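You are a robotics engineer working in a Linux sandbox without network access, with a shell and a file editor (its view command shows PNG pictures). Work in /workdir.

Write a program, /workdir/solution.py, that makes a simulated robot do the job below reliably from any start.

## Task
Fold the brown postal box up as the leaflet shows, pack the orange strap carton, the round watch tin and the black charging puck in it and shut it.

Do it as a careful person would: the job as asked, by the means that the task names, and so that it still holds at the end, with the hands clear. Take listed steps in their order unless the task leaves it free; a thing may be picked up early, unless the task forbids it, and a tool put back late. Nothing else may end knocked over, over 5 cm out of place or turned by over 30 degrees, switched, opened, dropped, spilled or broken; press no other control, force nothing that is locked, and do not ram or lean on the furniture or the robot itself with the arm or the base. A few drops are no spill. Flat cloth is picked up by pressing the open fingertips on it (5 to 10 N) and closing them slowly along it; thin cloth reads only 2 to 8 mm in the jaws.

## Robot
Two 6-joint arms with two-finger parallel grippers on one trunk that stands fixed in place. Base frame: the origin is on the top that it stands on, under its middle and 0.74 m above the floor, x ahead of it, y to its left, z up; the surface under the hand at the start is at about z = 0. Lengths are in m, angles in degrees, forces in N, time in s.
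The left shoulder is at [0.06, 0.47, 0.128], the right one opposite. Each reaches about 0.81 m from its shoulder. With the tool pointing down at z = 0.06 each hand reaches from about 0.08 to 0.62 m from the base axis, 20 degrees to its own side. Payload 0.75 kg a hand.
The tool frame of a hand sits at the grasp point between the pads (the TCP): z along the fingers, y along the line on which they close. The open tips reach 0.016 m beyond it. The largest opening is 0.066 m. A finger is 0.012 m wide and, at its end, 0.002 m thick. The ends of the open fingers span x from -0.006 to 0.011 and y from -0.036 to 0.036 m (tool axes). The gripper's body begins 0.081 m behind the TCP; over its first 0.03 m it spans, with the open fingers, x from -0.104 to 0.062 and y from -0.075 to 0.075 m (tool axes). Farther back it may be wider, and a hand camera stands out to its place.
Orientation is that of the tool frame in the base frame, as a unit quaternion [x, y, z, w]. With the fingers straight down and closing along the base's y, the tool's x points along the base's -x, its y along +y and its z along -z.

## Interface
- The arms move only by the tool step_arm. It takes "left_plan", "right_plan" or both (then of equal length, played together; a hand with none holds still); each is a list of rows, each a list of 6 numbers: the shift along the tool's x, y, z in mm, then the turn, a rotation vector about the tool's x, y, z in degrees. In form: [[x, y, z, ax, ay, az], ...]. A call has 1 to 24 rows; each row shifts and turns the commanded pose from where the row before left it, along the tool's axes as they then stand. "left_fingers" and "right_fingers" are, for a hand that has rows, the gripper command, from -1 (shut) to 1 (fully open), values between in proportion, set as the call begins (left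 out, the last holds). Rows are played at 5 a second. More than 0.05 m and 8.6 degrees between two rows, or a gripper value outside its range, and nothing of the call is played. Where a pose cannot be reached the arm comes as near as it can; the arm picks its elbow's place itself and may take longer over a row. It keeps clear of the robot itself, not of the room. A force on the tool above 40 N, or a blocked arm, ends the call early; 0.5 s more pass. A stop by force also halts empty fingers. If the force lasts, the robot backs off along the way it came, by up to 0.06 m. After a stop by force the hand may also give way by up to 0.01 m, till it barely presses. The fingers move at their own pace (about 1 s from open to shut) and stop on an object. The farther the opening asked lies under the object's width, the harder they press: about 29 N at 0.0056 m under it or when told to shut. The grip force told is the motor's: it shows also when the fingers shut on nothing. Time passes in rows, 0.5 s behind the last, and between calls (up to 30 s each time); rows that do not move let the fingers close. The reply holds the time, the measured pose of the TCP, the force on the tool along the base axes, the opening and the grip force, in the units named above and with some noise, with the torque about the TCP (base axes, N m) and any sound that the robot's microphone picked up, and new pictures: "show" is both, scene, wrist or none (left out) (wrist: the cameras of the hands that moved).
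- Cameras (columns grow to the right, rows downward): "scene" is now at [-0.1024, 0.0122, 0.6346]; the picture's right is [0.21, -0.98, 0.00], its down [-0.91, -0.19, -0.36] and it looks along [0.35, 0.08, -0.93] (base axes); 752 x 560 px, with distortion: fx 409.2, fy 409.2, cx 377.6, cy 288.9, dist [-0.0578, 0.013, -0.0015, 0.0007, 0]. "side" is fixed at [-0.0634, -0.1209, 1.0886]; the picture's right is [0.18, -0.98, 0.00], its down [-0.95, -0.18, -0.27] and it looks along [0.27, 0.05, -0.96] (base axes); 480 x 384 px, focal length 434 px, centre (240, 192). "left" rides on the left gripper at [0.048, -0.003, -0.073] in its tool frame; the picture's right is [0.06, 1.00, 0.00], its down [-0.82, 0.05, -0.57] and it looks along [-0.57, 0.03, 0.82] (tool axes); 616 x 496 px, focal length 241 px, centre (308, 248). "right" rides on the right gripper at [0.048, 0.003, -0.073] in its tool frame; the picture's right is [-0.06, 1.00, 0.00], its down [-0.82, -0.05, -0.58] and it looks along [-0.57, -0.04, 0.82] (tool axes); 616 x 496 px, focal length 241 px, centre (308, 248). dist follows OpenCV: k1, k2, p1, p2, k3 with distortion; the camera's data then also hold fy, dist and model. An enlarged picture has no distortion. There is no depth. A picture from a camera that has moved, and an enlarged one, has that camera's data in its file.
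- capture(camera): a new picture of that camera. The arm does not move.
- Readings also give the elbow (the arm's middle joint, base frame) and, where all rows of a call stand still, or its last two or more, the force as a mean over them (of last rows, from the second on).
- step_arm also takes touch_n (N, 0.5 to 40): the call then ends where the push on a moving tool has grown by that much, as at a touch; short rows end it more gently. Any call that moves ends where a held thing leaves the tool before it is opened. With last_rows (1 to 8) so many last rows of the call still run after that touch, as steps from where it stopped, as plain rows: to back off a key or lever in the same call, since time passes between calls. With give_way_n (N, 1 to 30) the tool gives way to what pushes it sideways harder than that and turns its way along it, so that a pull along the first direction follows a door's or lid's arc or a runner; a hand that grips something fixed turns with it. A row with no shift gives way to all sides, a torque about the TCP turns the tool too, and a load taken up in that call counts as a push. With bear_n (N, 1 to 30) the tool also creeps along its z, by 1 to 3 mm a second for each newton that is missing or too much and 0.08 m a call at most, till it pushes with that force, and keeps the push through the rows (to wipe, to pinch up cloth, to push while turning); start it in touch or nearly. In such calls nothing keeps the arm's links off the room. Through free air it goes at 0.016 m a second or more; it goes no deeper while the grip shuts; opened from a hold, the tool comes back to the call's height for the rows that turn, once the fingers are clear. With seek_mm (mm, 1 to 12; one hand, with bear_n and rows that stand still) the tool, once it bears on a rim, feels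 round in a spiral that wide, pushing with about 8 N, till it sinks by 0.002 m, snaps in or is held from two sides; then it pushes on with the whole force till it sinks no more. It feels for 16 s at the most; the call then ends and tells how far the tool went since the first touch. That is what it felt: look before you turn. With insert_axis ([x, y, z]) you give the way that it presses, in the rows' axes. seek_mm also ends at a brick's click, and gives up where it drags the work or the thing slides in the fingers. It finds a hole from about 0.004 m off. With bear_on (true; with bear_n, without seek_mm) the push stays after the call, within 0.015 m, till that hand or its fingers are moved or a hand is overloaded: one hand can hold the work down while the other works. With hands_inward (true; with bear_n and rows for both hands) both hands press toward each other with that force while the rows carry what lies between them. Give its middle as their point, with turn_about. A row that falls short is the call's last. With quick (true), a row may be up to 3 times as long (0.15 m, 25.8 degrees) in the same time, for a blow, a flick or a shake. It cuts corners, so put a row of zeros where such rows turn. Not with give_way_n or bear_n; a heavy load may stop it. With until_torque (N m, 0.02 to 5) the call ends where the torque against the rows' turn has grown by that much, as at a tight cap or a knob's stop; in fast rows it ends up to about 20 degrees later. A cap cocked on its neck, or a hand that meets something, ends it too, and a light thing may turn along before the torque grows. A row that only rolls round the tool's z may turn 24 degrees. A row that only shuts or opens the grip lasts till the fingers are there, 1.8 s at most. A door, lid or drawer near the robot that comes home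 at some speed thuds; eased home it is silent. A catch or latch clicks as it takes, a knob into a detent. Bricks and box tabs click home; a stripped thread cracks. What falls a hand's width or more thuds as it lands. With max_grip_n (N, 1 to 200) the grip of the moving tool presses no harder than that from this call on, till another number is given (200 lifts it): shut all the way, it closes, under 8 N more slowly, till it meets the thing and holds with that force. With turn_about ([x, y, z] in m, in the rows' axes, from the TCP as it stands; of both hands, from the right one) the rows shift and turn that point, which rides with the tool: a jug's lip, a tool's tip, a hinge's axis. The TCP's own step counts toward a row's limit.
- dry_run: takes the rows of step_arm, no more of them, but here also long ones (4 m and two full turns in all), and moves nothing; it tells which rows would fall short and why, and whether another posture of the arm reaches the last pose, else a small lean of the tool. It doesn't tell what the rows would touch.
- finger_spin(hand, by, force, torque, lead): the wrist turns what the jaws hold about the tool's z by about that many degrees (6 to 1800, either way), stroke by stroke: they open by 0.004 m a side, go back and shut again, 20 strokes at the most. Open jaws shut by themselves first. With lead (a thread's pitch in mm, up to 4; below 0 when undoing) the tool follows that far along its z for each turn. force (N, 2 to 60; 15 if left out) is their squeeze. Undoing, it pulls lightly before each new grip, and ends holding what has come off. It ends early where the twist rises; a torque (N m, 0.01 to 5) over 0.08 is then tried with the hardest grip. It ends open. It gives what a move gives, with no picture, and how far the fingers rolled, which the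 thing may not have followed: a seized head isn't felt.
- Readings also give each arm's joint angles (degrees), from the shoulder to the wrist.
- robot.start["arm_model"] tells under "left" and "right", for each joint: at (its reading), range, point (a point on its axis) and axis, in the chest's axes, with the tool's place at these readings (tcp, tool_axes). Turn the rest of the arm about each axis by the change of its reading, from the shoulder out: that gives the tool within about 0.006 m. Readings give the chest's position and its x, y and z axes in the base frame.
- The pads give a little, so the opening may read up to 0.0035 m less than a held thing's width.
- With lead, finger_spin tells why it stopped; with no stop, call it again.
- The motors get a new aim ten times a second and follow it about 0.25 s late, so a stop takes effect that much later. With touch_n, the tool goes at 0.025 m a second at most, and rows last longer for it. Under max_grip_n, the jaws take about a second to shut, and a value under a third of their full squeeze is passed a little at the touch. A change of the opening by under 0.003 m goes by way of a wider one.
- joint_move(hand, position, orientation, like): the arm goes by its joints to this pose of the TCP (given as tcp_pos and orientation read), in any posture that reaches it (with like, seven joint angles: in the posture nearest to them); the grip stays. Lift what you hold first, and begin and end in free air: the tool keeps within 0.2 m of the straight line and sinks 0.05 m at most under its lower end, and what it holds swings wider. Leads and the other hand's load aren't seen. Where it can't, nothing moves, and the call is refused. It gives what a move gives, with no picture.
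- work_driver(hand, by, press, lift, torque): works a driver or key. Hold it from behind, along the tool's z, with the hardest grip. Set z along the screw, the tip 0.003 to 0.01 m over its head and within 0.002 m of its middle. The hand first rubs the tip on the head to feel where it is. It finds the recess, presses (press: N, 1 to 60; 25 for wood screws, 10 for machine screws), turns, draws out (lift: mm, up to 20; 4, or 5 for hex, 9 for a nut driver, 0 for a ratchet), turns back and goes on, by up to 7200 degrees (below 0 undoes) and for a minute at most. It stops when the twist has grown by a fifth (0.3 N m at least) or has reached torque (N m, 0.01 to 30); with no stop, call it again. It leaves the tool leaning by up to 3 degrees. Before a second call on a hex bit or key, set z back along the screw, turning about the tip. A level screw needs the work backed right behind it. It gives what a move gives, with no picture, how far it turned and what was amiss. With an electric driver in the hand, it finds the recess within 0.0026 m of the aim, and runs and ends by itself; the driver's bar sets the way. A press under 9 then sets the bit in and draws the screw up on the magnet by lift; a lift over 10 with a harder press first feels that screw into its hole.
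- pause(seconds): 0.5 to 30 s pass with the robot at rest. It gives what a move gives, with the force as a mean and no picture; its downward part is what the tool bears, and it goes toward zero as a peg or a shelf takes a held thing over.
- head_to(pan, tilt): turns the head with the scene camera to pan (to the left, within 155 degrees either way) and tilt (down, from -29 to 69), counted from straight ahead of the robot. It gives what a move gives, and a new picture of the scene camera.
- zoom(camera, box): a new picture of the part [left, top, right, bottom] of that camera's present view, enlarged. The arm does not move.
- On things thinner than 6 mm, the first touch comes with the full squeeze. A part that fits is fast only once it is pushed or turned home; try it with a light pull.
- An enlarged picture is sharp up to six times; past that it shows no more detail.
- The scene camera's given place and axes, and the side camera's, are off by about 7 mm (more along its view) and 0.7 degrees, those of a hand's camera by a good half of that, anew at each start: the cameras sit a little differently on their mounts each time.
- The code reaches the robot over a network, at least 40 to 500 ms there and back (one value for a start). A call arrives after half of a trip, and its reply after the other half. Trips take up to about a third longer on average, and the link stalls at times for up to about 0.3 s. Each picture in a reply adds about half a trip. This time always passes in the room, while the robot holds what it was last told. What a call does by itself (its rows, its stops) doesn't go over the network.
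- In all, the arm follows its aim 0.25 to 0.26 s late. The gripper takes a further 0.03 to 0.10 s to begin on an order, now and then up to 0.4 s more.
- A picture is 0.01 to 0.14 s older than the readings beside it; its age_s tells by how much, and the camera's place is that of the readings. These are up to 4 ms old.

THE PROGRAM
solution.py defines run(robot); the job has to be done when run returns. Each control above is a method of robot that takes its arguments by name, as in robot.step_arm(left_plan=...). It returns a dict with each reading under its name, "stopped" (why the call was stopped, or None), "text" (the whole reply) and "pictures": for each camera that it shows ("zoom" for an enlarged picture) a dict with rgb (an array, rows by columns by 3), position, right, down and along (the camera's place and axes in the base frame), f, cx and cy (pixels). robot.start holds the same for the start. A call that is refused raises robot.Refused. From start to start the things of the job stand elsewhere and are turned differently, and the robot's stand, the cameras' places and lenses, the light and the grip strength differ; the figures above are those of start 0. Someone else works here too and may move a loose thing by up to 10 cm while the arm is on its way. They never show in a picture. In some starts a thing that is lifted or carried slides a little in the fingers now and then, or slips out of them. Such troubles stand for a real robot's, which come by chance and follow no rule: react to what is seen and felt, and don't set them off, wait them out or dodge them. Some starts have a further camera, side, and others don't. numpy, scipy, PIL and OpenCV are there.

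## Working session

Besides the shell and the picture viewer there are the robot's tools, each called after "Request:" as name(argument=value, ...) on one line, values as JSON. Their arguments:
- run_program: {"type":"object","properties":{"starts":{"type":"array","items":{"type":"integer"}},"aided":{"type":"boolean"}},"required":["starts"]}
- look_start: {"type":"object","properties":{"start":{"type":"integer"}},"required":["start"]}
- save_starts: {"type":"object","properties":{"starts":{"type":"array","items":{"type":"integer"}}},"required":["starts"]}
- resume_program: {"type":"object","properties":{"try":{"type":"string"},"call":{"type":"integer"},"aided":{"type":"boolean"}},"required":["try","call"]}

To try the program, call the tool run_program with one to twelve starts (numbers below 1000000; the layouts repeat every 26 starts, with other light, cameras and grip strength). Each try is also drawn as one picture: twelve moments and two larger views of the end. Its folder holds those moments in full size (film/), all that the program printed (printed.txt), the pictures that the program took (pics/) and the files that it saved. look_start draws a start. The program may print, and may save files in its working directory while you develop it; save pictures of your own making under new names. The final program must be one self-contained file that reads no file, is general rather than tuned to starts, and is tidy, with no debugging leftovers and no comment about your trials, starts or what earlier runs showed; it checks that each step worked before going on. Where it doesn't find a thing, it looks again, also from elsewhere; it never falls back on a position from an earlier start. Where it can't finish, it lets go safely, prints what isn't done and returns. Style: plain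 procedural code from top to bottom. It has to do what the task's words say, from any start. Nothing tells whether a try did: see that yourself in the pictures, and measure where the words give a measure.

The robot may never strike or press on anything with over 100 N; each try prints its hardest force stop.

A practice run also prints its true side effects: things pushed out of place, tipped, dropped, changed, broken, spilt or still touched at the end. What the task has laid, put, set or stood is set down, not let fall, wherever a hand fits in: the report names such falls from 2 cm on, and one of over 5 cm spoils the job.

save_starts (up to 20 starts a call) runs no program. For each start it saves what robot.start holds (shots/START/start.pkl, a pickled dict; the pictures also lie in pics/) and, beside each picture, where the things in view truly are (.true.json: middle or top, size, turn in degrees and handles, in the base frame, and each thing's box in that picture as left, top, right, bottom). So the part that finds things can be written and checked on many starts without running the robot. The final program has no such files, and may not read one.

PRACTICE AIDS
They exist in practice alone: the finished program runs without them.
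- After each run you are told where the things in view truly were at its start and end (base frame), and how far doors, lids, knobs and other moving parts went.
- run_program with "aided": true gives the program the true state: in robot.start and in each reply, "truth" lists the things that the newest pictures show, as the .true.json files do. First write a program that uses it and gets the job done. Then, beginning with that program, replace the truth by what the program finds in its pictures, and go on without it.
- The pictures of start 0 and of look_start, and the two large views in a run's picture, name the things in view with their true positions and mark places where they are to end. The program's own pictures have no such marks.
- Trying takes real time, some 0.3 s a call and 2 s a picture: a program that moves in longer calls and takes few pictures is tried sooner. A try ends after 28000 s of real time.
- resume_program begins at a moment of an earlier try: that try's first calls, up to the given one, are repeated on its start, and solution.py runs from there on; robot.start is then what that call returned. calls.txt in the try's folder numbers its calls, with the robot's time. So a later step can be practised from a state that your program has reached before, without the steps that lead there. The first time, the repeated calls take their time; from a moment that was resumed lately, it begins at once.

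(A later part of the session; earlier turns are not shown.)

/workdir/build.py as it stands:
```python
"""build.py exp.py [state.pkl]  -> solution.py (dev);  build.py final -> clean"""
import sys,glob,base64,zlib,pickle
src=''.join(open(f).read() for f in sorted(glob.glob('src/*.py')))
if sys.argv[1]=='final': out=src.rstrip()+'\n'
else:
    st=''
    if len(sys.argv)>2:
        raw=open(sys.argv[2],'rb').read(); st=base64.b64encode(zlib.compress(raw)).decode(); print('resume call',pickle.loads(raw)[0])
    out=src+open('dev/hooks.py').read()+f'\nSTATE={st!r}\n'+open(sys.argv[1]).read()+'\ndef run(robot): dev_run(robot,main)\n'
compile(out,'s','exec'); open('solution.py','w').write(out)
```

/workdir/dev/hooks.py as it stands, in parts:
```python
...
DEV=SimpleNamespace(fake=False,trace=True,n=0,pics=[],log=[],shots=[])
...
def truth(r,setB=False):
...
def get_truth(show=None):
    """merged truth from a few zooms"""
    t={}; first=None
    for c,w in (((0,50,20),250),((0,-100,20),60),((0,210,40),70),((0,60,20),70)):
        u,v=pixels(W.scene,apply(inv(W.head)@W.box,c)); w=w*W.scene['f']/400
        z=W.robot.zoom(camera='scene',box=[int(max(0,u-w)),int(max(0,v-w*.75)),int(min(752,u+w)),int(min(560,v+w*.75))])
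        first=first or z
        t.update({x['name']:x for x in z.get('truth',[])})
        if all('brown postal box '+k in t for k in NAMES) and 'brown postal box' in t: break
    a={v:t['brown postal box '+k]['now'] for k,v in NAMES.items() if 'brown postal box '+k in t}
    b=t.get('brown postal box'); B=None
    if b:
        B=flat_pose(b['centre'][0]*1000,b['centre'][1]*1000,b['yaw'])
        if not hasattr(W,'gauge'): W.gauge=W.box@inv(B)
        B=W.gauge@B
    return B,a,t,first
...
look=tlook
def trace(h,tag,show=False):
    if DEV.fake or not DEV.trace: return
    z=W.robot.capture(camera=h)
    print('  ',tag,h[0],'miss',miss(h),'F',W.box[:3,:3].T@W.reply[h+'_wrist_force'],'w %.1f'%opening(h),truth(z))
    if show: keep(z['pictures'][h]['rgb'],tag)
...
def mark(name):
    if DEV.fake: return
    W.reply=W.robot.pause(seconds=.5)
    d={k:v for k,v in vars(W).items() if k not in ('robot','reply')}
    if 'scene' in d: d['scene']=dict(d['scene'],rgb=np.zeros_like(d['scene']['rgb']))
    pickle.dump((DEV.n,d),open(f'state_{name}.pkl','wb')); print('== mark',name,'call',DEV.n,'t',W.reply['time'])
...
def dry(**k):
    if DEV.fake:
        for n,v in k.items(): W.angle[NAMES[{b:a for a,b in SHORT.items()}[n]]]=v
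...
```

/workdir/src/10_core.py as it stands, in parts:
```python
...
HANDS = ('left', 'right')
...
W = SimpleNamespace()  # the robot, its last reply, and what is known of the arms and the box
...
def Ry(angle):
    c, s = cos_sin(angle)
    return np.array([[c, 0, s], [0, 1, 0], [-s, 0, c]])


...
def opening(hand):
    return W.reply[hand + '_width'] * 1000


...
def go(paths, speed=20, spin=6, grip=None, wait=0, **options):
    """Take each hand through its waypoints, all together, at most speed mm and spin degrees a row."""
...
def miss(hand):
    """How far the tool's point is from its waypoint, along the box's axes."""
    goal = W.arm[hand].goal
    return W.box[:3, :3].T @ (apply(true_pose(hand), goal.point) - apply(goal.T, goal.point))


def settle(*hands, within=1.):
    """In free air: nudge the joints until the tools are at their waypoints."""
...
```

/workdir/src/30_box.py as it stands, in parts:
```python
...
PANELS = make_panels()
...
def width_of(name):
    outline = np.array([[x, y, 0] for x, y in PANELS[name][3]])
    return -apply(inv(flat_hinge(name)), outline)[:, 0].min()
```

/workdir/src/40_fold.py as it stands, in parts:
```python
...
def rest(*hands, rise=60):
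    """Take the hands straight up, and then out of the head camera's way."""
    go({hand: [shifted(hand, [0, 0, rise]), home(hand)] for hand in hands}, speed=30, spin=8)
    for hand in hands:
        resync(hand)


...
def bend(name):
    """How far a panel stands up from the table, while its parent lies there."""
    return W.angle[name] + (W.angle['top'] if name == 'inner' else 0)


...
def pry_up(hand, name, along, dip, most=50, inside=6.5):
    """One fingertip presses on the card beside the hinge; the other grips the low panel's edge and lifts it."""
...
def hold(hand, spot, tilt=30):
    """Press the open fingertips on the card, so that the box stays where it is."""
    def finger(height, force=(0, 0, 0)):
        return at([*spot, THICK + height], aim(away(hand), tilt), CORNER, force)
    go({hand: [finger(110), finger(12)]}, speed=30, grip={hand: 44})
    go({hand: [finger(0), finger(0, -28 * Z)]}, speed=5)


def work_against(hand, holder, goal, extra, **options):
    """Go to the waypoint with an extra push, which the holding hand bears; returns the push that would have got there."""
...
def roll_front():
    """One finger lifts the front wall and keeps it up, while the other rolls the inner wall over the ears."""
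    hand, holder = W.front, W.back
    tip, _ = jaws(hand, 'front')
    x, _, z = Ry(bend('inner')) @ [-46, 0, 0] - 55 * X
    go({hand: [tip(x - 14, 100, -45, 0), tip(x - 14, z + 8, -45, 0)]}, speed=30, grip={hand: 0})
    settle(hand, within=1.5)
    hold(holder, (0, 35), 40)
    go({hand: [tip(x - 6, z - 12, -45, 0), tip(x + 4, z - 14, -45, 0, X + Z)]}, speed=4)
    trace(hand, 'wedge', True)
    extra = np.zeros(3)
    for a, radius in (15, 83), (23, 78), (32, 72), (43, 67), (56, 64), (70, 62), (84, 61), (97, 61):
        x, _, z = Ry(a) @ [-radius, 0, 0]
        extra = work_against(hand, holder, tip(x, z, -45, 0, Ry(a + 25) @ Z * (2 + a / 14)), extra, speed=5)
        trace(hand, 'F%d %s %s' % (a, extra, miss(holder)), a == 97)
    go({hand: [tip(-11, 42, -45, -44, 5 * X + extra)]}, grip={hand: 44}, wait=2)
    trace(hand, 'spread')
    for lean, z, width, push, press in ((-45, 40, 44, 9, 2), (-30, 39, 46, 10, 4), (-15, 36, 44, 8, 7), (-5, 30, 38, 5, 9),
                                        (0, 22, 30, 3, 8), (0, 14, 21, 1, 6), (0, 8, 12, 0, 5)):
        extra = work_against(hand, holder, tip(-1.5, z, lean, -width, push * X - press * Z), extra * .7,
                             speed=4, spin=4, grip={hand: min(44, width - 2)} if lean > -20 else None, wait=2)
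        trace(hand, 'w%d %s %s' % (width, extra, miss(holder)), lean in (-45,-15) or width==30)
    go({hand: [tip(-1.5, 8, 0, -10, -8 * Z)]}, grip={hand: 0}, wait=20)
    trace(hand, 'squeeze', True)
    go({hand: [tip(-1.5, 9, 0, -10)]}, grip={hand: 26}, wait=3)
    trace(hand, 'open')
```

Request:
resume_program(try="031_start0", call=168, aided=true)

```text
start 0: the program ran to its end; ended at 464 s after 123 calls; force stops 0; side effects: none; picture: runs/033_start0/film.png
truly, at the start (base frame, m): brown postal box middle [0.195, -0.045, 0.002], turned 164.0 degrees; orange strap carton middle [0.11, 0.253, 0.013], turned 111.0 degrees; brown postal box inside top [0.195, -0.047, 0.003], turned 164.0 degrees; round watch tin middle [0.038, 0.229, 0.014], turned 108.0 degrees; black charging puck middle [0.179, 0.275, 0.013], turned 108.0 degrees; brown postal box left lid wing middle [0.239, -0.254, 0.002], turned to 0.0 degrees (shut 90.0, open 0.0); goods tray middle [0.11, 0.253, 0.006], turned 108.0 degrees; brown postal box lid flap middle [0.12, -0.307, 0.002], turned to 0.0 degrees (shut 90.0, open 0.0); brown postal box left back ear middle [0.275, -0.167, 0.002], turned to 0.0 degrees (shut 90.0, open 0.0); brown postal box inner wall middle [0.236, 0.099, 0.002], turned to 0.0 degrees (shut 90.0, open 0.0); brown postal box lid middle [0.144, -0.224, 0.002], turned to 0.0 degrees (shut 90.0, open 0.0); brown postal box wall top middle [0.229, 0.073, 0.002], turned to -0.0 degrees (shut 90.0, open 0.0); brown postal box front wall middle [0.221, 0.047, 0.002], turned to -0.0 degrees (shut 90.0, open 0.0); brown postal box left front ear middle [0.328, 0.018, 0.002], turned to -0.0 degrees (shut 90.0, open 0.0); brown postal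 box right front ear middle [0.116, 0.079, 0.002], turned to -0.0 degrees (shut 90.0, open 0.0); postal box leaflet middle [0.464, -0.016, 0.133], turned -83.0 degrees
truly, at the end (base frame, m): brown postal box middle [0.19, -0.108, 0.002], turned 177.0 degrees; orange strap carton middle [0.11, 0.253, 0.013], turned 111.0 degrees; brown postal box inside top [0.19, -0.11, 0.003], turned 177.0 degrees; round watch tin middle [0.038, 0.229, 0.014], turned 108.0 degrees; black charging puck middle [0.179, 0.275, 0.013], turned 108.0 degrees; brown postal box lid flap middle [0.178, -0.38, 0.002], turned to 0.5 degrees (shut 90.0, open 0.0); brown postal box left lid wing middle [0.282, -0.302, 0.002], turned to 0.8 degrees (shut 90.0, open 0.0); brown postal box lid middle [0.182, -0.294, 0.002], turned to 0.0 degrees (shut 90.0, open 0.0); brown postal box left back ear middle [0.277, -0.207, 0.025], turned to -0.9 degrees (shut 90.0, open 0.0); brown postal box right lid wing middle [0.082, -0.293, 0.002], turned to 0.4 degrees (shut 90.0, open 0.0); goods tray middle [0.11, 0.253, 0.006], turned 108.0 degrees; brown postal box back wall middle [0.186, -0.204, 0.002], turned to -0.0 degrees (shut 90.0, open 0.0); brown postal box right back ear middle [0.095, -0.199, 0.025], turned to -1.0 degrees (shut 90.0, open 0.0); brown postal box left side middle [0.281, -0.112, 0.025], turned to 81.0 degrees (shut 90.0, open 0.0); brown postal box right side middle [0.1, -0.104, 0.025], turned to 80.6 degrees (shut 90.0, open 0.0); brown postal box left front ear middle [0.255, -0.04, 0.03], turned to 85.2 degrees (shut 90.0, open 0.0)
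truly, parts that move: brown postal box left lid wing turns from 90 (shut) to 0 (open) degrees: 0 at the start, 0 to 0.8 on the way, 0.8 at the end; brown postal box lid flap turns from 90 (shut) to 0 (open) degrees: 0 at the start, 0 to 0.5 on the way, 0.5 at the end; brown postal box left back ear turns from 90 (shut) to 0 (open) degrees: 0 at the start, -1 to 0 on the way, -0.9 at the end; brown postal box inner wall turns from 90 (shut) to 0 (open) degrees: 0 at the start, -0.2 to 114.3 on the way, 114.3 at the end; brown postal box lid turns from 90 (shut) to 0 (open) degrees: 0 at the start, -0.2 to 1.4 on the way, 0 at the end; brown postal box wall top turns from 90 (shut) to 0 (open) degrees: -0 at the start, -0.4 to 11.7 on the way, 8.7 at the end; brown postal box front wall turns from 90 (shut) to 0 (open) degrees: -0 at the start, -0.2 to 80.4 on the way, 75.7 at the end; brown postal box left front ear turns from 90 (shut) to 0 (open) degrees: -0 at the start, -1.1 to 147.5 on the way, 85.2 at the end
3 [-0.7  0.4 -2.6] [ 3.2 -0.2 -0.3] l miss [-1.6  0.9  2.9] F [-0.1 -1.4 -4.7] w 0.0 dbox 0,0,-0 L=80 R=80 Lf=86 Rf=86 Rb=-1 F=5 T=6 I=53
   F32 [-0.3 -2.2 -4.9] [ 3.3 -0.2 -0.4] l miss [-1.2 -0.5  1.9] F [ 1.1 -9.4 -0.1] w 0.0 dbox 0,0,-0 L=80 R=80 Lf=86 Rf=86 Rb=-1 F=10 T=8 I=61
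   F43 [-0.1 -3.3 -4.7] [ 3.3 -0.2 -0.4] l miss [ 0.3 -1.3 -1.6] F [  2.  -10.    1.3] w 0.0 dbox 0,0,-0 L=80 R=80 Lf=86 Rf=86 Rb=-1 F=16 T=11 I=72
   F56 [ 0.  -3.8 -5. ] [ 3.3 -0.2 -0.4] l miss [ 0.3 -0.3 -0.1] F [  1.7 -10.3   1.9] w 0.0 dbox 0,0,-0 L=80 R=80 Lf=86 Rf=86 Rb=-1 F=29 T=11 I=78
   F70 [-0.2 -2.6 -3.9] [ 3.2 -0.2 -0.4] l miss [ 0.5  0.1 -1.2] F [  0.8 -10.5   3.5] w 0.0 dbox 0,0,-0 L=80 R=80 Lf=86 Rf=86 Rb=-1 F=42 T=11 I=84
   F84 [-0.1 -2.7 -3.5] [ 3.2 -0.2 -0.4] l miss [ 0.5 -0.5 -1.3] F [  1.3 -10.9   3.9] w 0.0 dbox 0,0,-0 L=80 R=80 Lf=86 Rf=86 Rb=-1 F=55 T=11 I=87
   F97 [-0.3 -1.1 -2.2] [ 3.2 -0.2 -0.4] l miss [ 0.6 -0.  -2. ] F [ 1.2 -8.7  3.9] w 0.0 dbox 0,0,-0 L=80 R=80 Lf=86 Rf=86 Rb=-1 F=69 T=11 I=90
   spread l miss [ 0.7  8.4 13.5] F [-0.8  1.7  8.8] w 43.2 dbox 0,0,-0 L=82 R=81 Lf=82 Rf=83 Rb=-1 F=57 T=12 I=98
   w44 [-0.3  3.9 -4.8] [ 3.2 -0.3 -0.4] l miss [ 1.  10.2 15. ] F [ 1.8 -7.5  6.8] w 43.6 dbox 0,0,-0 L=83 R=83 Lf=98 Rf=98 Rb=-1 F=69 T=12 I=98
   w46 [ 0.1  3.5 -6.8] [ 3.1 -0.3 -0.4] l miss [ 0.4  6.5 10.4] F [ 0.7 -7.   8.4] w 43.6 dbox 0,0,-0 L=90 R=90 Lf=94 Rf=94 Rb=-1 F=65 T=11 I=109
   w44 [ 0.4  2.3 -8. ] [ 3.1 -0.3 -0.4] l miss [ 0.6  6.6 13.2] F [ 1.  -6.8 17.2] w 41.8 dbox 0,0,-0 L=90 R=90 Lf=91 Rf=92 Rb=-1 F=65 T=11 I=110
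   w38 [ 0.9  0.3 -8. ] [ 3.2 -0.2 -0.3] l miss [ 0.2  6.9 19. ] F [ 2.8 -8.5 22.4] w 35.3 dbox 0,0,-0 L=90 R=90 Lf=92 Rf=92 Rb=-1 F=65 T=11 I=110
   w30 [ 1.8 -2.8 -8. ] [ 3.2 -0.2 -0.3] l miss [ 0.4  7.7 26.9] F [  3.4 -14.   26.5] w 28.4 dbox 0,0,-0 L=90 R=90 Lf=92 Rf=92 Rb=-1 F=66 T=11 I=110
   w21 [ 2.5 -4.9 -8. ] [ 3.1 -0.1 -0.4] l miss [ 0.5 11.8 34.2] F [-0.4  4.9 35.6] w 20.2 dbox 0,0,-0 L=92 R=92 Lf=100 Rf=100 Rb=-1 F=70 T=10 I=111
   w12 [ 3.4 -7.6 -8. ] [ 3.  -0.2 -0.4] l miss [ 0.3 13.8 39.8] F [ 0.4  3.  39.5] w 11.2 dbox 0,0,-0 L=92 R=92 Lf=100 Rf=100 Rb=-1 F=72 T=10 I=111
   squeeze l miss [ 0.3 15.5 36.6] F [ 0.3  7.1 26.6] w 0.0 dbox -1,-0,-0 L=92 R=92 Lf=100 Rf=100 Rb=-1 F=80 T=9 I=112
   open l miss [ 0.6 23.6 37.9] F [ 0.8 11.5 12.2] w 23.0 dbox 0,0,-0 L=92 R=92 Lf=89 Rf=89 Rb=-1 F=76 T=9 I=114
LOOK rolled 462.3 box 185,-106,177 moved -2,10,-1 L=81 R=81 Lf=85 
== mark front call 291 t 464.0
```

```bash
cd /workdir && head -22 runs/033_start0/printed.txt | cut -c1-220
```

```text
   gripped l miss [0.8 0.5 0.4] F [-1.9  0.2  4.9] w 1.8 dbox 0,0,-0 L=80 Lb=-1 Rb=-1
   ear l miss [0.5 1.7 0.6] F [  5.  -11.    0.4] w 1.8 dbox 0,0,-0 L=80 Lf=148 Lb=-1 Rb=-1 B=-2 lid=1
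   gripped l miss [-0.5 -1.1  0.1] F [ 0.4 -2.2  3.6] w 1.8 dbox 0,0,-0 R=81 Lb=-1 Rb=-1
   ear l miss [0.5 0.2 0.6] F [  1.3 -10.9   0. ] w 1.8 dbox 0,0,-0 R=81 Rf=148 Lb=-1 Rb=-1
LOOK ears 328.6 box 183,-86,178 moved 5,7,-0 L=80 R=80 
== mark ears call 201 t 330.3
LOOK pry 369.0 box 184,-93,178 moved -1,7,-0 L=80 R=80 I=21 
LOOK pry 404.5 box 183,-96,178 moved 1,3,-0 L=80 R=80 I=37 
== mark inner call 240 t 406.1
   wedge l miss [-1.8  0.7  1.3] F [ 3.2 -8.1  1.4] w 0.0 dbox 0,0,-0 L=80 R=80 Lf=86 Rf=86 Rb=-1 T=1 I=38
   F15 [-0.6  1.3 -0.8] [ 3.3 -0.2 -0.3] l miss [-1.9  2.4  3.5] F [-1.1 -2.2 -2.6] w 0.0 dbox 0,0,-0 L=80 R=80 Lf=86 Rf=86 Rb=-1 F=1 T=4 I=50
   F23 [-0.7  0.4 -2.6] [ 3.2 -0.2 -0.3] l miss [-1.6  0.9  2.9] F [-0.1 -1.4 -4.7] w 0.0 dbox 0,0,-0 L=80 R=80 Lf=86 Rf=86 Rb=-1 F=5 T=6 I=53
   F32 [-0.3 -2.2 -4.9] [ 3.3 -0.2 -0.4] l miss [-1.2 -0.5  1.9] F [ 1.1 -9.4 -0.1] w 0.0 dbox 0,0,-0 L=80 R=80 Lf=86 Rf=86 Rb=-1 F=10 T=8 I=61
   F43 [-0.1 -3.3 -4.7] [ 3.3 -0.2 -0.4] l miss [ 0.3 -1.3 -1.6] F [  2.  -10.    1.3] w 0.0 dbox 0,0,-0 L=80 R=80 Lf=86 Rf=86 Rb=-1 F=16 T=11 I=72
   F56 [ 0.  -3.8 -5. ] [ 3.3 -0.2 -0.4] l miss [ 0.3 -0.3 -0.1] F [  1.7 -10.3   1.9] w 0.0 dbox 0,0,-0 L=80 R=80 Lf=86 Rf=86 Rb=-1 F=29 T=11 I=78
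   F70 [-0.2 -2.6 -3.9] [ 3.2 -0.2 -0.4] l miss [ 0.5  0.1 -1.2] F [  0.8 -10.5   3.5] w 0.0 dbox 0,0,-0 L=80 R=80 Lf=86 Rf=86 Rb=-1 F=42 T=11 I=84
   F84 [-0.1 -2.7 -3.5] [ 3.2 -0.2 -0.4] l miss [ 0.5 -0.5 -1.3] F [  1.3 -10.9   3.9] w 0.0 dbox 0,0,-0 L=80 R=80 Lf=86 Rf=86 Rb=-1 F=55 T=11 I=87
   F97 [-0.3 -1.1 -2.2] [ 3.2 -0.2 -0.4] l miss [ 0.6 -0.  -2. ] F [ 1.2 -8.7  3.9] w 0.0 dbox 0,0,-0 L=80 R=80 Lf=86 Rf=86 Rb=-1 F=69 T=11 I=90
   spread l miss [ 0.7  8.4 13.5] F [-0.8  1.7  8.8] w 43.2 dbox 0,0,-0 L=82 R=81 Lf=82 Rf=83 Rb=-1 F=57 T=12 I=98
   w44 [-0.3  3.9 -4.8] [ 3.2 -0.3 -0.4] l miss [ 1.  10.2 15. ] F [ 1.8 -7.5  6.8] w 43.6 dbox 0,0,-0 L=83 R=83 Lf=98 Rf=98 Rb=-1 F=69 T=12 I=98
   w46 [ 0.1  3.5 -6.8] [ 3.1 -0.3 -0.4] l miss [ 0.4  6.5 10.4] F [ 0.7 -7.   8.4] w 43.6 dbox 0,0,-0 L=90 R=90 Lf=94 Rf=94 Rb=-1 F=65 T=11 I=109
   w44 [ 0.4  2.3 -8. ] [ 3.1 -0.3 -0.4] l miss [ 0.6  6.6 13.2] F [ 1.  -6.8 17.2] w 41.8 dbox 0,0,-0 L=90 R=90 Lf=91 Rf=92 Rb=-1 F=65 T=11 I=110
```

View /workdir/runs/033_start0/sheet.jpg

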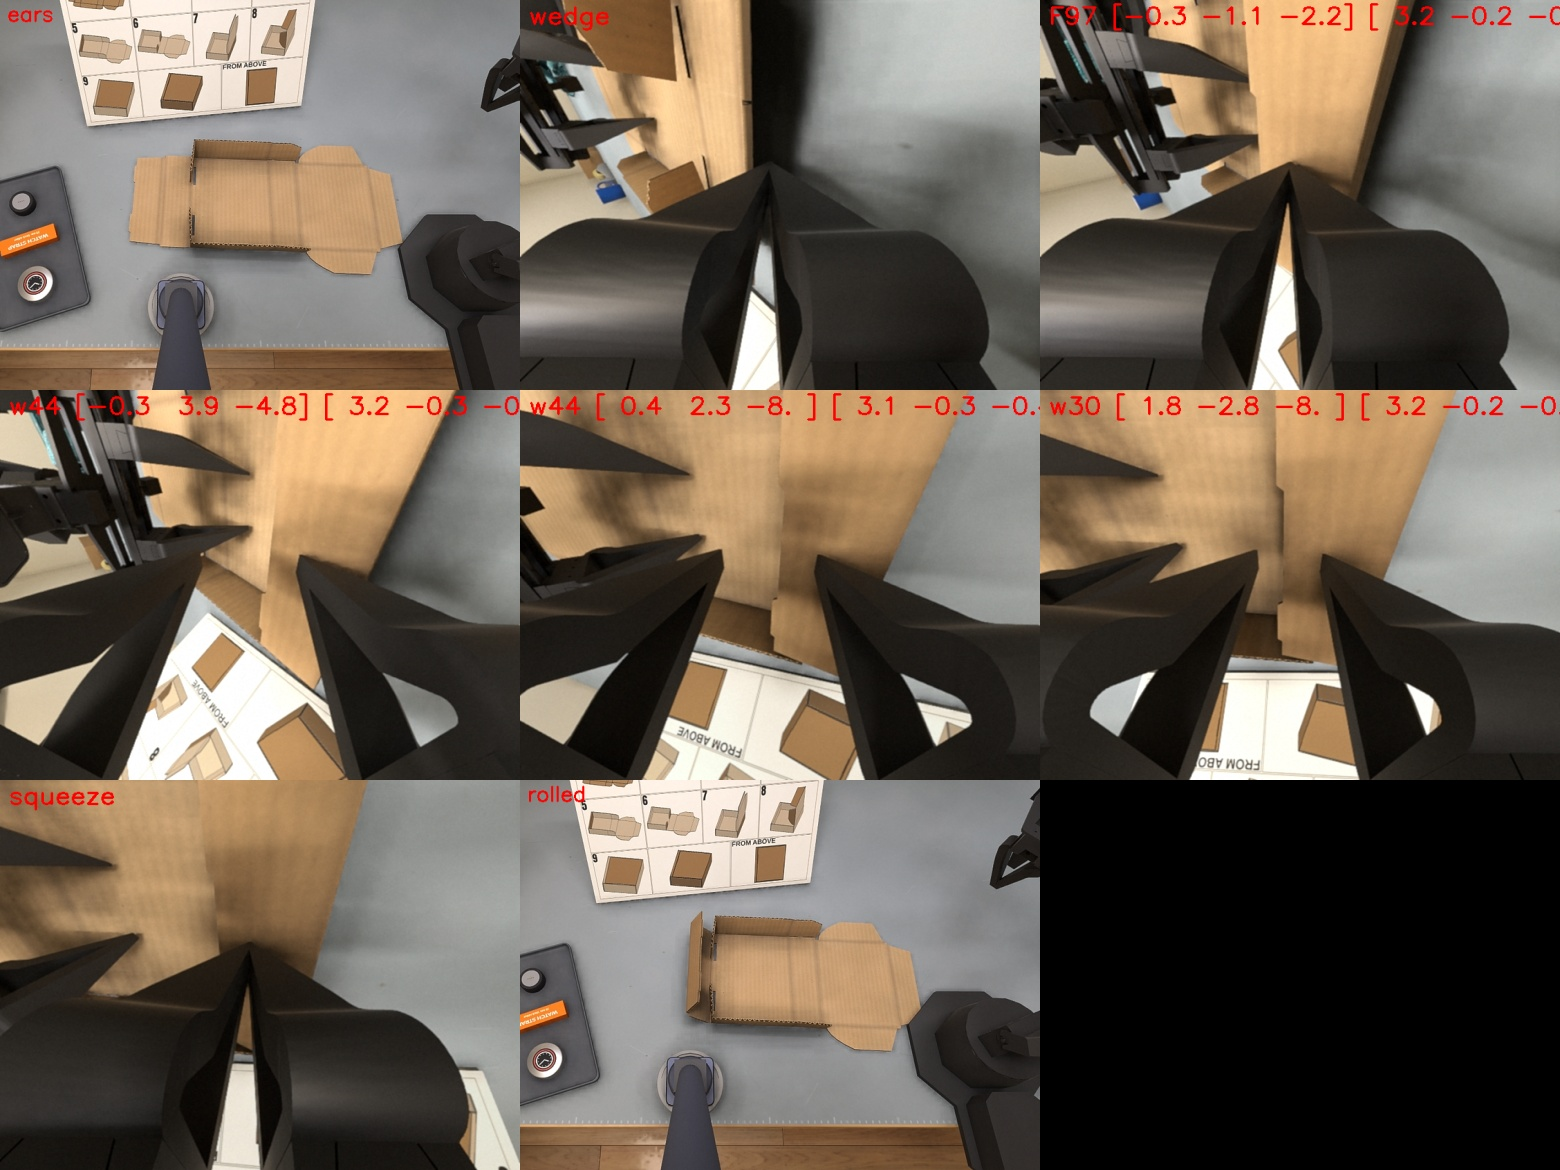

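```bash
cd /workdir
python3 - <<'EOF'
s=open('src/30_box.py').read()
s=s.replace("""    outline = np.array([[x, y, 0] for x, y in PANELS[name][3]])
    return -apply""","""    \"\"\"From a panel's hinge to its free edge; the wall top counts as one with the inner wall.\"\"\"
    outline = np.array([[x, y, 0] for x, y in PANELS['inner' if name == 'top' else name][3]])
    return -apply""")
open('src/30_box.py','w').write(s)
s=open('src/40_fold.py').read()
s=s.replace("(W.angle['top'] if name == 'inner' else 0)","(W.angle['inner'] if name == 'top' else 0)")
a=s.index("    x, _, z = Ry(bend('inner'))"); b=s.index("        extra = work_against(hand, holder, tip(-1.5, z, lean")
s=s[:a]+'''    x, _, z = Ry(bend('top')) @ [-width_of('top'), 0, 0] - width_of('front') * X
    go({hand: [tip(x - 14, 100, -45, 0), tip(x - 14, z, -45, 0)]}, speed=30, grip={hand: 0})
    settle(hand, within=1.5)
    hold(holder, (0, 35), 40)
    go({hand: [tip(x - 2, 12, -45, 0)]}, speed=4)
    trace(hand, 'wedge')
    extra = np.zeros(3)
    for x in -74, -66, -59:
        extra = work_against(hand, holder, tip(x, 12, -45, 0, 5 * X), extra, speed=4)
        trace(hand, 'x%d %s' % (x, extra), x == -59)
    for a in 22, 36, 51, 66, 81, 95:
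        x, _, z = Ry(a) @ [-57, 0, 0]
        extra = work_against(hand, holder, tip(x, z, -45, 0, Ry(a + 15) @ Z * 6), extra * .7, speed=5)
        trace(hand, 'F%d %s' % (a, extra), a == 95)
    go({hand: [tip(-11, 42, -45, -44, 4 * X)]}, grip={hand: 44}, wait=2)
    trace(hand, 'spread')
    for lean, z, width, push, press in ((-45, 39, 44, 7, 2), (-30, 38, 46, 7, 4), (-15, 36, 44, 5, 7), (-5, 30, 38, 3, 8),
                                        (0, 22, 30, 2, 7), (0, 14, 21, 1, 5), (0, 8, 12, 0, 5)):
'''+s[b:]
s=s.replace("'w%d %s %s' % (width, extra, miss(holder))","'w%d %s' % (width, extra)")
open('src/40_fold.py','w').write(s)
h=open('dev/hooks.py').read()
h=h.replace("""print('  ',tag,h[0],'miss',miss(h),'F',W.box[:3,:3].T@W.reply[h+'_wrist_force'],'w %.1f'%opening(h),truth(z))""","""print(' ',tag,'miss',miss(h),'w %.0f'%opening(h),truth(z))""")
h=h.replace("((0,50,20),250),((0,-100,20),60),((0,210,40),70),((0,60,20),70))","((0,50,20),250),((0,-100,20),60),((0,210,40),70),((0,60,20),70),((60,-80,20),35),((-60,-80,20),35),((0,-120,30),30))")
open('dev/hooks.py','w').write(h)
EOF
cat > exp.py <<'EOF'
def raise_it(h,name,k,along=0,enough=22,**kw):
    for dip in (4.5,5.3,4,4.5):
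        if bend(name)>enough: break
        pry_up(h,name,along,dip,**kw); dry(**{k:30}); look('pry',False)
def main(robot):
    h=W.back
    DEV.trace=False
    raise_it(h,'top','T',0,27,most=42,inside=9)
    DEV.trace=True
    mark('inner')
    roll_front(); rest(*HANDS); look('rolled')
    mark('front')
EOF
python3 build.py exp.py runs/033_start0/state_ears.pkl
```

```text
resume call 201
```

Request:
resume_program(try="033_start0", call=201, aided=true)

```text
start 0: the program ran to its end; ended at 505 s after 124 calls; force stops 1, the hardest at 40 N; side effects: post box is still touched; post box inner is still touched; picture: runs/034_start0/film.png
truly, at the start (base frame, m): brown postal box middle [0.195, -0.045, 0.002], turned 164.0 degrees; orange strap carton middle [0.11, 0.253, 0.013], turned 111.0 degrees; brown postal box inside top [0.195, -0.047, 0.003], turned 164.0 degrees; round watch tin middle [0.038, 0.229, 0.014], turned 108.0 degrees; black charging puck middle [0.179, 0.275, 0.013], turned 108.0 degrees; brown postal box left lid wing middle [0.239, -0.254, 0.002], turned to 0.0 degrees (shut 90.0, open 0.0); goods tray middle [0.11, 0.253, 0.006], turned 108.0 degrees; brown postal box lid flap middle [0.12, -0.307, 0.002], turned to 0.0 degrees (shut 90.0, open 0.0); brown postal box left back ear middle [0.275, -0.167, 0.002], turned to 0.0 degrees (shut 90.0, open 0.0); brown postal box inner wall middle [0.236, 0.099, 0.002], turned to 0.0 degrees (shut 90.0, open 0.0); brown postal box lid middle [0.144, -0.224, 0.002], turned to 0.0 degrees (shut 90.0, open 0.0); brown postal box wall top middle [0.229, 0.073, 0.002], turned to -0.0 degrees (shut 90.0, open 0.0); brown postal box front wall middle [0.221,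 0.047, 0.002], turned to -0.0 degrees (shut 90.0, open 0.0); brown postal box left front ear middle [0.328, 0.018, 0.002], turned to -0.0 degrees (shut 90.0, open 0.0); brown postal box right front ear middle [0.116, 0.079, 0.002], turned to -0.0 degrees (shut 90.0, open 0.0); postal box leaflet middle [0.464, -0.016, 0.133], turned -83.0 degrees
truly, at the end (base frame, m): brown postal box middle [0.185, -0.123, 0.002], turned 178.0 degrees; orange strap carton middle [0.11, 0.253, 0.013], turned 111.0 degrees; brown postal box inside top [0.185, -0.125, 0.003], turned 178.0 degrees; round watch tin middle [0.038, 0.229, 0.014], turned 108.0 degrees; black charging puck middle [0.179, 0.275, 0.013], turned 108.0 degrees; brown postal box inner wall middle [0.187, -0.066, 0.034], turned to 114.4 degrees (shut 90.0, open 0.0); brown postal box wall top middle [0.188, -0.053, 0.052], turned to 38.5 degrees (shut 90.0, open 0.0); brown postal box front wall middle [0.188, -0.051, 0.026], turned to 89.3 degrees (shut 90.0, open 0.0); brown postal box back wall middle [0.181, -0.219, 0.002], turned to 0.1 degrees (shut 90.0, open 0.0); brown postal box left front ear middle [0.246, -0.057, 0.027], turned to 89.5 degrees (shut 90.0, open 0.0); brown postal box right front ear middle [0.129, -0.052, 0.027], turned to 89.5 degrees (shut 90.0, open 0.0); brown postal box left side middle [0.273, -0.126, 0.026], turned to 86.5 degrees (shut 90.0, open 0.0); brown postal box right side middle [0.097, -0.12, 0.026], turned to 86.5 degrees (shut 90.0, open 0.0); brown postal box right back ear middle [0.093, -0.215, 0.025], turned to -1.0 degrees (shut 90.0, open 0.0); brown postal box left back ear middle [0.27, -0.221, 0.025], turned to -0.9 degrees (shut 90.0, open 0.0); brown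 postal box lid middle [0.178, -0.309, 0.002], turned to -0.1 degrees (shut 90.0, open 0.0)
truly, parts that move: brown postal box left lid wing turns from 90 (shut) to 0 (open) degrees: 0 at the start, 0 to 0.8 on the way, 0.8 at the end; brown postal box lid flap turns from 90 (shut) to 0 (open) degrees: 0 at the start, 0 to 0.5 on the way, 0.5 at the end; brown postal box left back ear turns from 90 (shut) to 0 (open) degrees: 0 at the start, -1 to 0 on the way, -0.9 at the end; brown postal box inner wall turns from 90 (shut) to 0 (open) degrees: 0 at the start, -0.2 to 114.4 on the way, 114.4 at the end; brown postal box lid turns from 90 (shut) to 0 (open) degrees: 0 at the start, -0.2 to 1.4 on the way, -0.1 at the end; brown postal box wall top turns from 90 (shut) to 0 (open) degrees: -0 at the start, -0.2 to 40 on the way, 38.5 at the end; brown postal box front wall turns from 90 (shut) to 0 (open) degrees: -0 at the start, -0.3 to 91.2 on the way, 89.3 at the end; brown postal box left front ear turns from 90 (shut) to 0 (open) degrees: -0 at the start, -1.1 to 147.5 on the way, 89.5 at the end
x 0,-1,-0 L=80 R=80 Lf=86 Rf=86 Rb=-1 F=2 T=3 I=63
  F22 [ 0.3 -1.5 -1.4] miss [-1.8 -1.9  0.8] w 0 dbox 0,-1,-0 L=80 R=80 Lf=86 Rf=86 Rb=-1 F=16 T=6 I=75
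  F36 [-0.4  1.5 -2.4] miss [-1.6  4.5  7.1] w 0 dbox 0,-1,-0 L=80 R=80 Lf=86 Rf=86 Rb=-1 F=38 T=7 I=75
  F51 [-0.4  1.1 -3.4] miss [-1.4  2.1  4.8] w 0 dbox 0,-1,-0 L=80 R=80 Lf=86 Rf=86 Rb=-1 F=51 T=5 I=64
  F66 [-0.5  1.9 -2.8] miss [-0.8  1.7  2.7] w 0 dbox 0,-1,-0 L=80 R=80 Lf=86 Rf=86 Rb=-1 F=63 T=5 I=68
  F81 [-0.8  3.2 -1.9] miss [-0.7  1.8  2.4] w 0 dbox 0,-1,-0 L=80 R=80 Lf=87 Rf=87 Rb=-1 F=78 T=5 I=68
  F95 [-0.7  3.2 -1.5] miss [-0.4  1.1  1.7] w 0 dbox 0,-1,-0 L=80 R=80 Lf=91 Rf=91 Rb=-1 F=91 T=5 I=68
  spread miss [-0.5  7.4 16.6] w 43 dbox 0,-1,-0 L=80 R=80 Lf=87 Rf=87 Rb=-1 F=80 T=6 I=73
  w44 [-0.2  4.1 -6. ] miss [-0.1  9.2 17.6] w 42 dbox 0,-1,-0 L=80 R=80 Lf=92 Rf=92 Rb=-1 F=91 T=9 I=83
  w46 [ 0.1  3.6 -8. ] miss [-0.2  9.3 17.4] w 42 dbox 0,-1,-0 L=80 R=80 Lf=95 Rf=95 Rb=-1 F=91 T=9 I=86
  w44 [ 0.5  1.5 -8. ] miss [-0.2  7.4 19.1] w 41 dbox 0,-1,-0 L=80 R=80 Lf=91 Rf=89 Rb=-1 F=89 T=9 I=92
  w38 [ 0.7  0.3 -8. ] miss [-0.4  8.5 24.4] w 35 dbox 0,-1,-0 L=80 R=80 Lf=90 Rf=90 Rb=-1 F=90 T=10 I=96
  w30 [ 1.1 -1.1 -8. ] miss [-0.4 10.2 32.1] w 28 dbox 0,-1,-0 L=81 R=81 Lf=92 Rf=92 Rb=-1 F=91 T=12 I=96
  w21 [ 1.5 -2.9 -8. ] miss [-1.  12.4 38.4] w 19 dbox 0,-1,-0 L=82 R=82 Lf=92 Rf=92 Rb=-1 F=91 T=17 I=97
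  w12 [ 1.7 -3.  -8. ] miss [-1.  15.9 41.2] w 9 dbox 0,-1,-0 L=82 R=82 Lf=92 Rf=92 Rb=-1 F=91 T=21 I=100
  squeeze miss [ 0.2 13.9 22. ] w 0 dbox 0,-1,-0 L=86 R=86 Lf=90 Rf=90 Rb=-1 F=89 T=40 I=114
ost recent call last):
  File "solution.py", line 841, in dev_run
    main(robot)
    ~~~~^^^^^^^
  File "solution.py", line 869, in main
    roll_front(); rest(*HANDS); look('rolled')
    ~~~~~~~~~~^^
  File "solution.py", line 747, in roll_front
    go({hand: [tip(-1.5, 9, 0, -10)]}, grip={hand: 26}, wait=3)
    ~~^^^^^^^^^^^^^^^^^^^^^^^^^^^^^^^^^^^^^^^^^^^^^^^^^^^^^^^^^
  File "solution.py", line 224, in go
    play({hand: plan + [[0.] * 6] * wait for hand, plan in rows.items()}, grip, **options)
    ~~~~^^^^^^^^^^^^^^^^^^^^^^^^^^^^^^^^^^^^^^^^^^^^^^^^^^^^^^^^^^^^^^^^^^^^^^^^^^^^^^^^^^
  File "solution.py", line 232, in play
    raise Failed('the arm was stopped: ' + W.reply['stopped'])
<run_path>.Failed: the arm was stopped: stopped in row 2 (right hand): the force on the tool passed its limit at 40 N (the readings are from after the stop); the commanded pose is now the measured one
```

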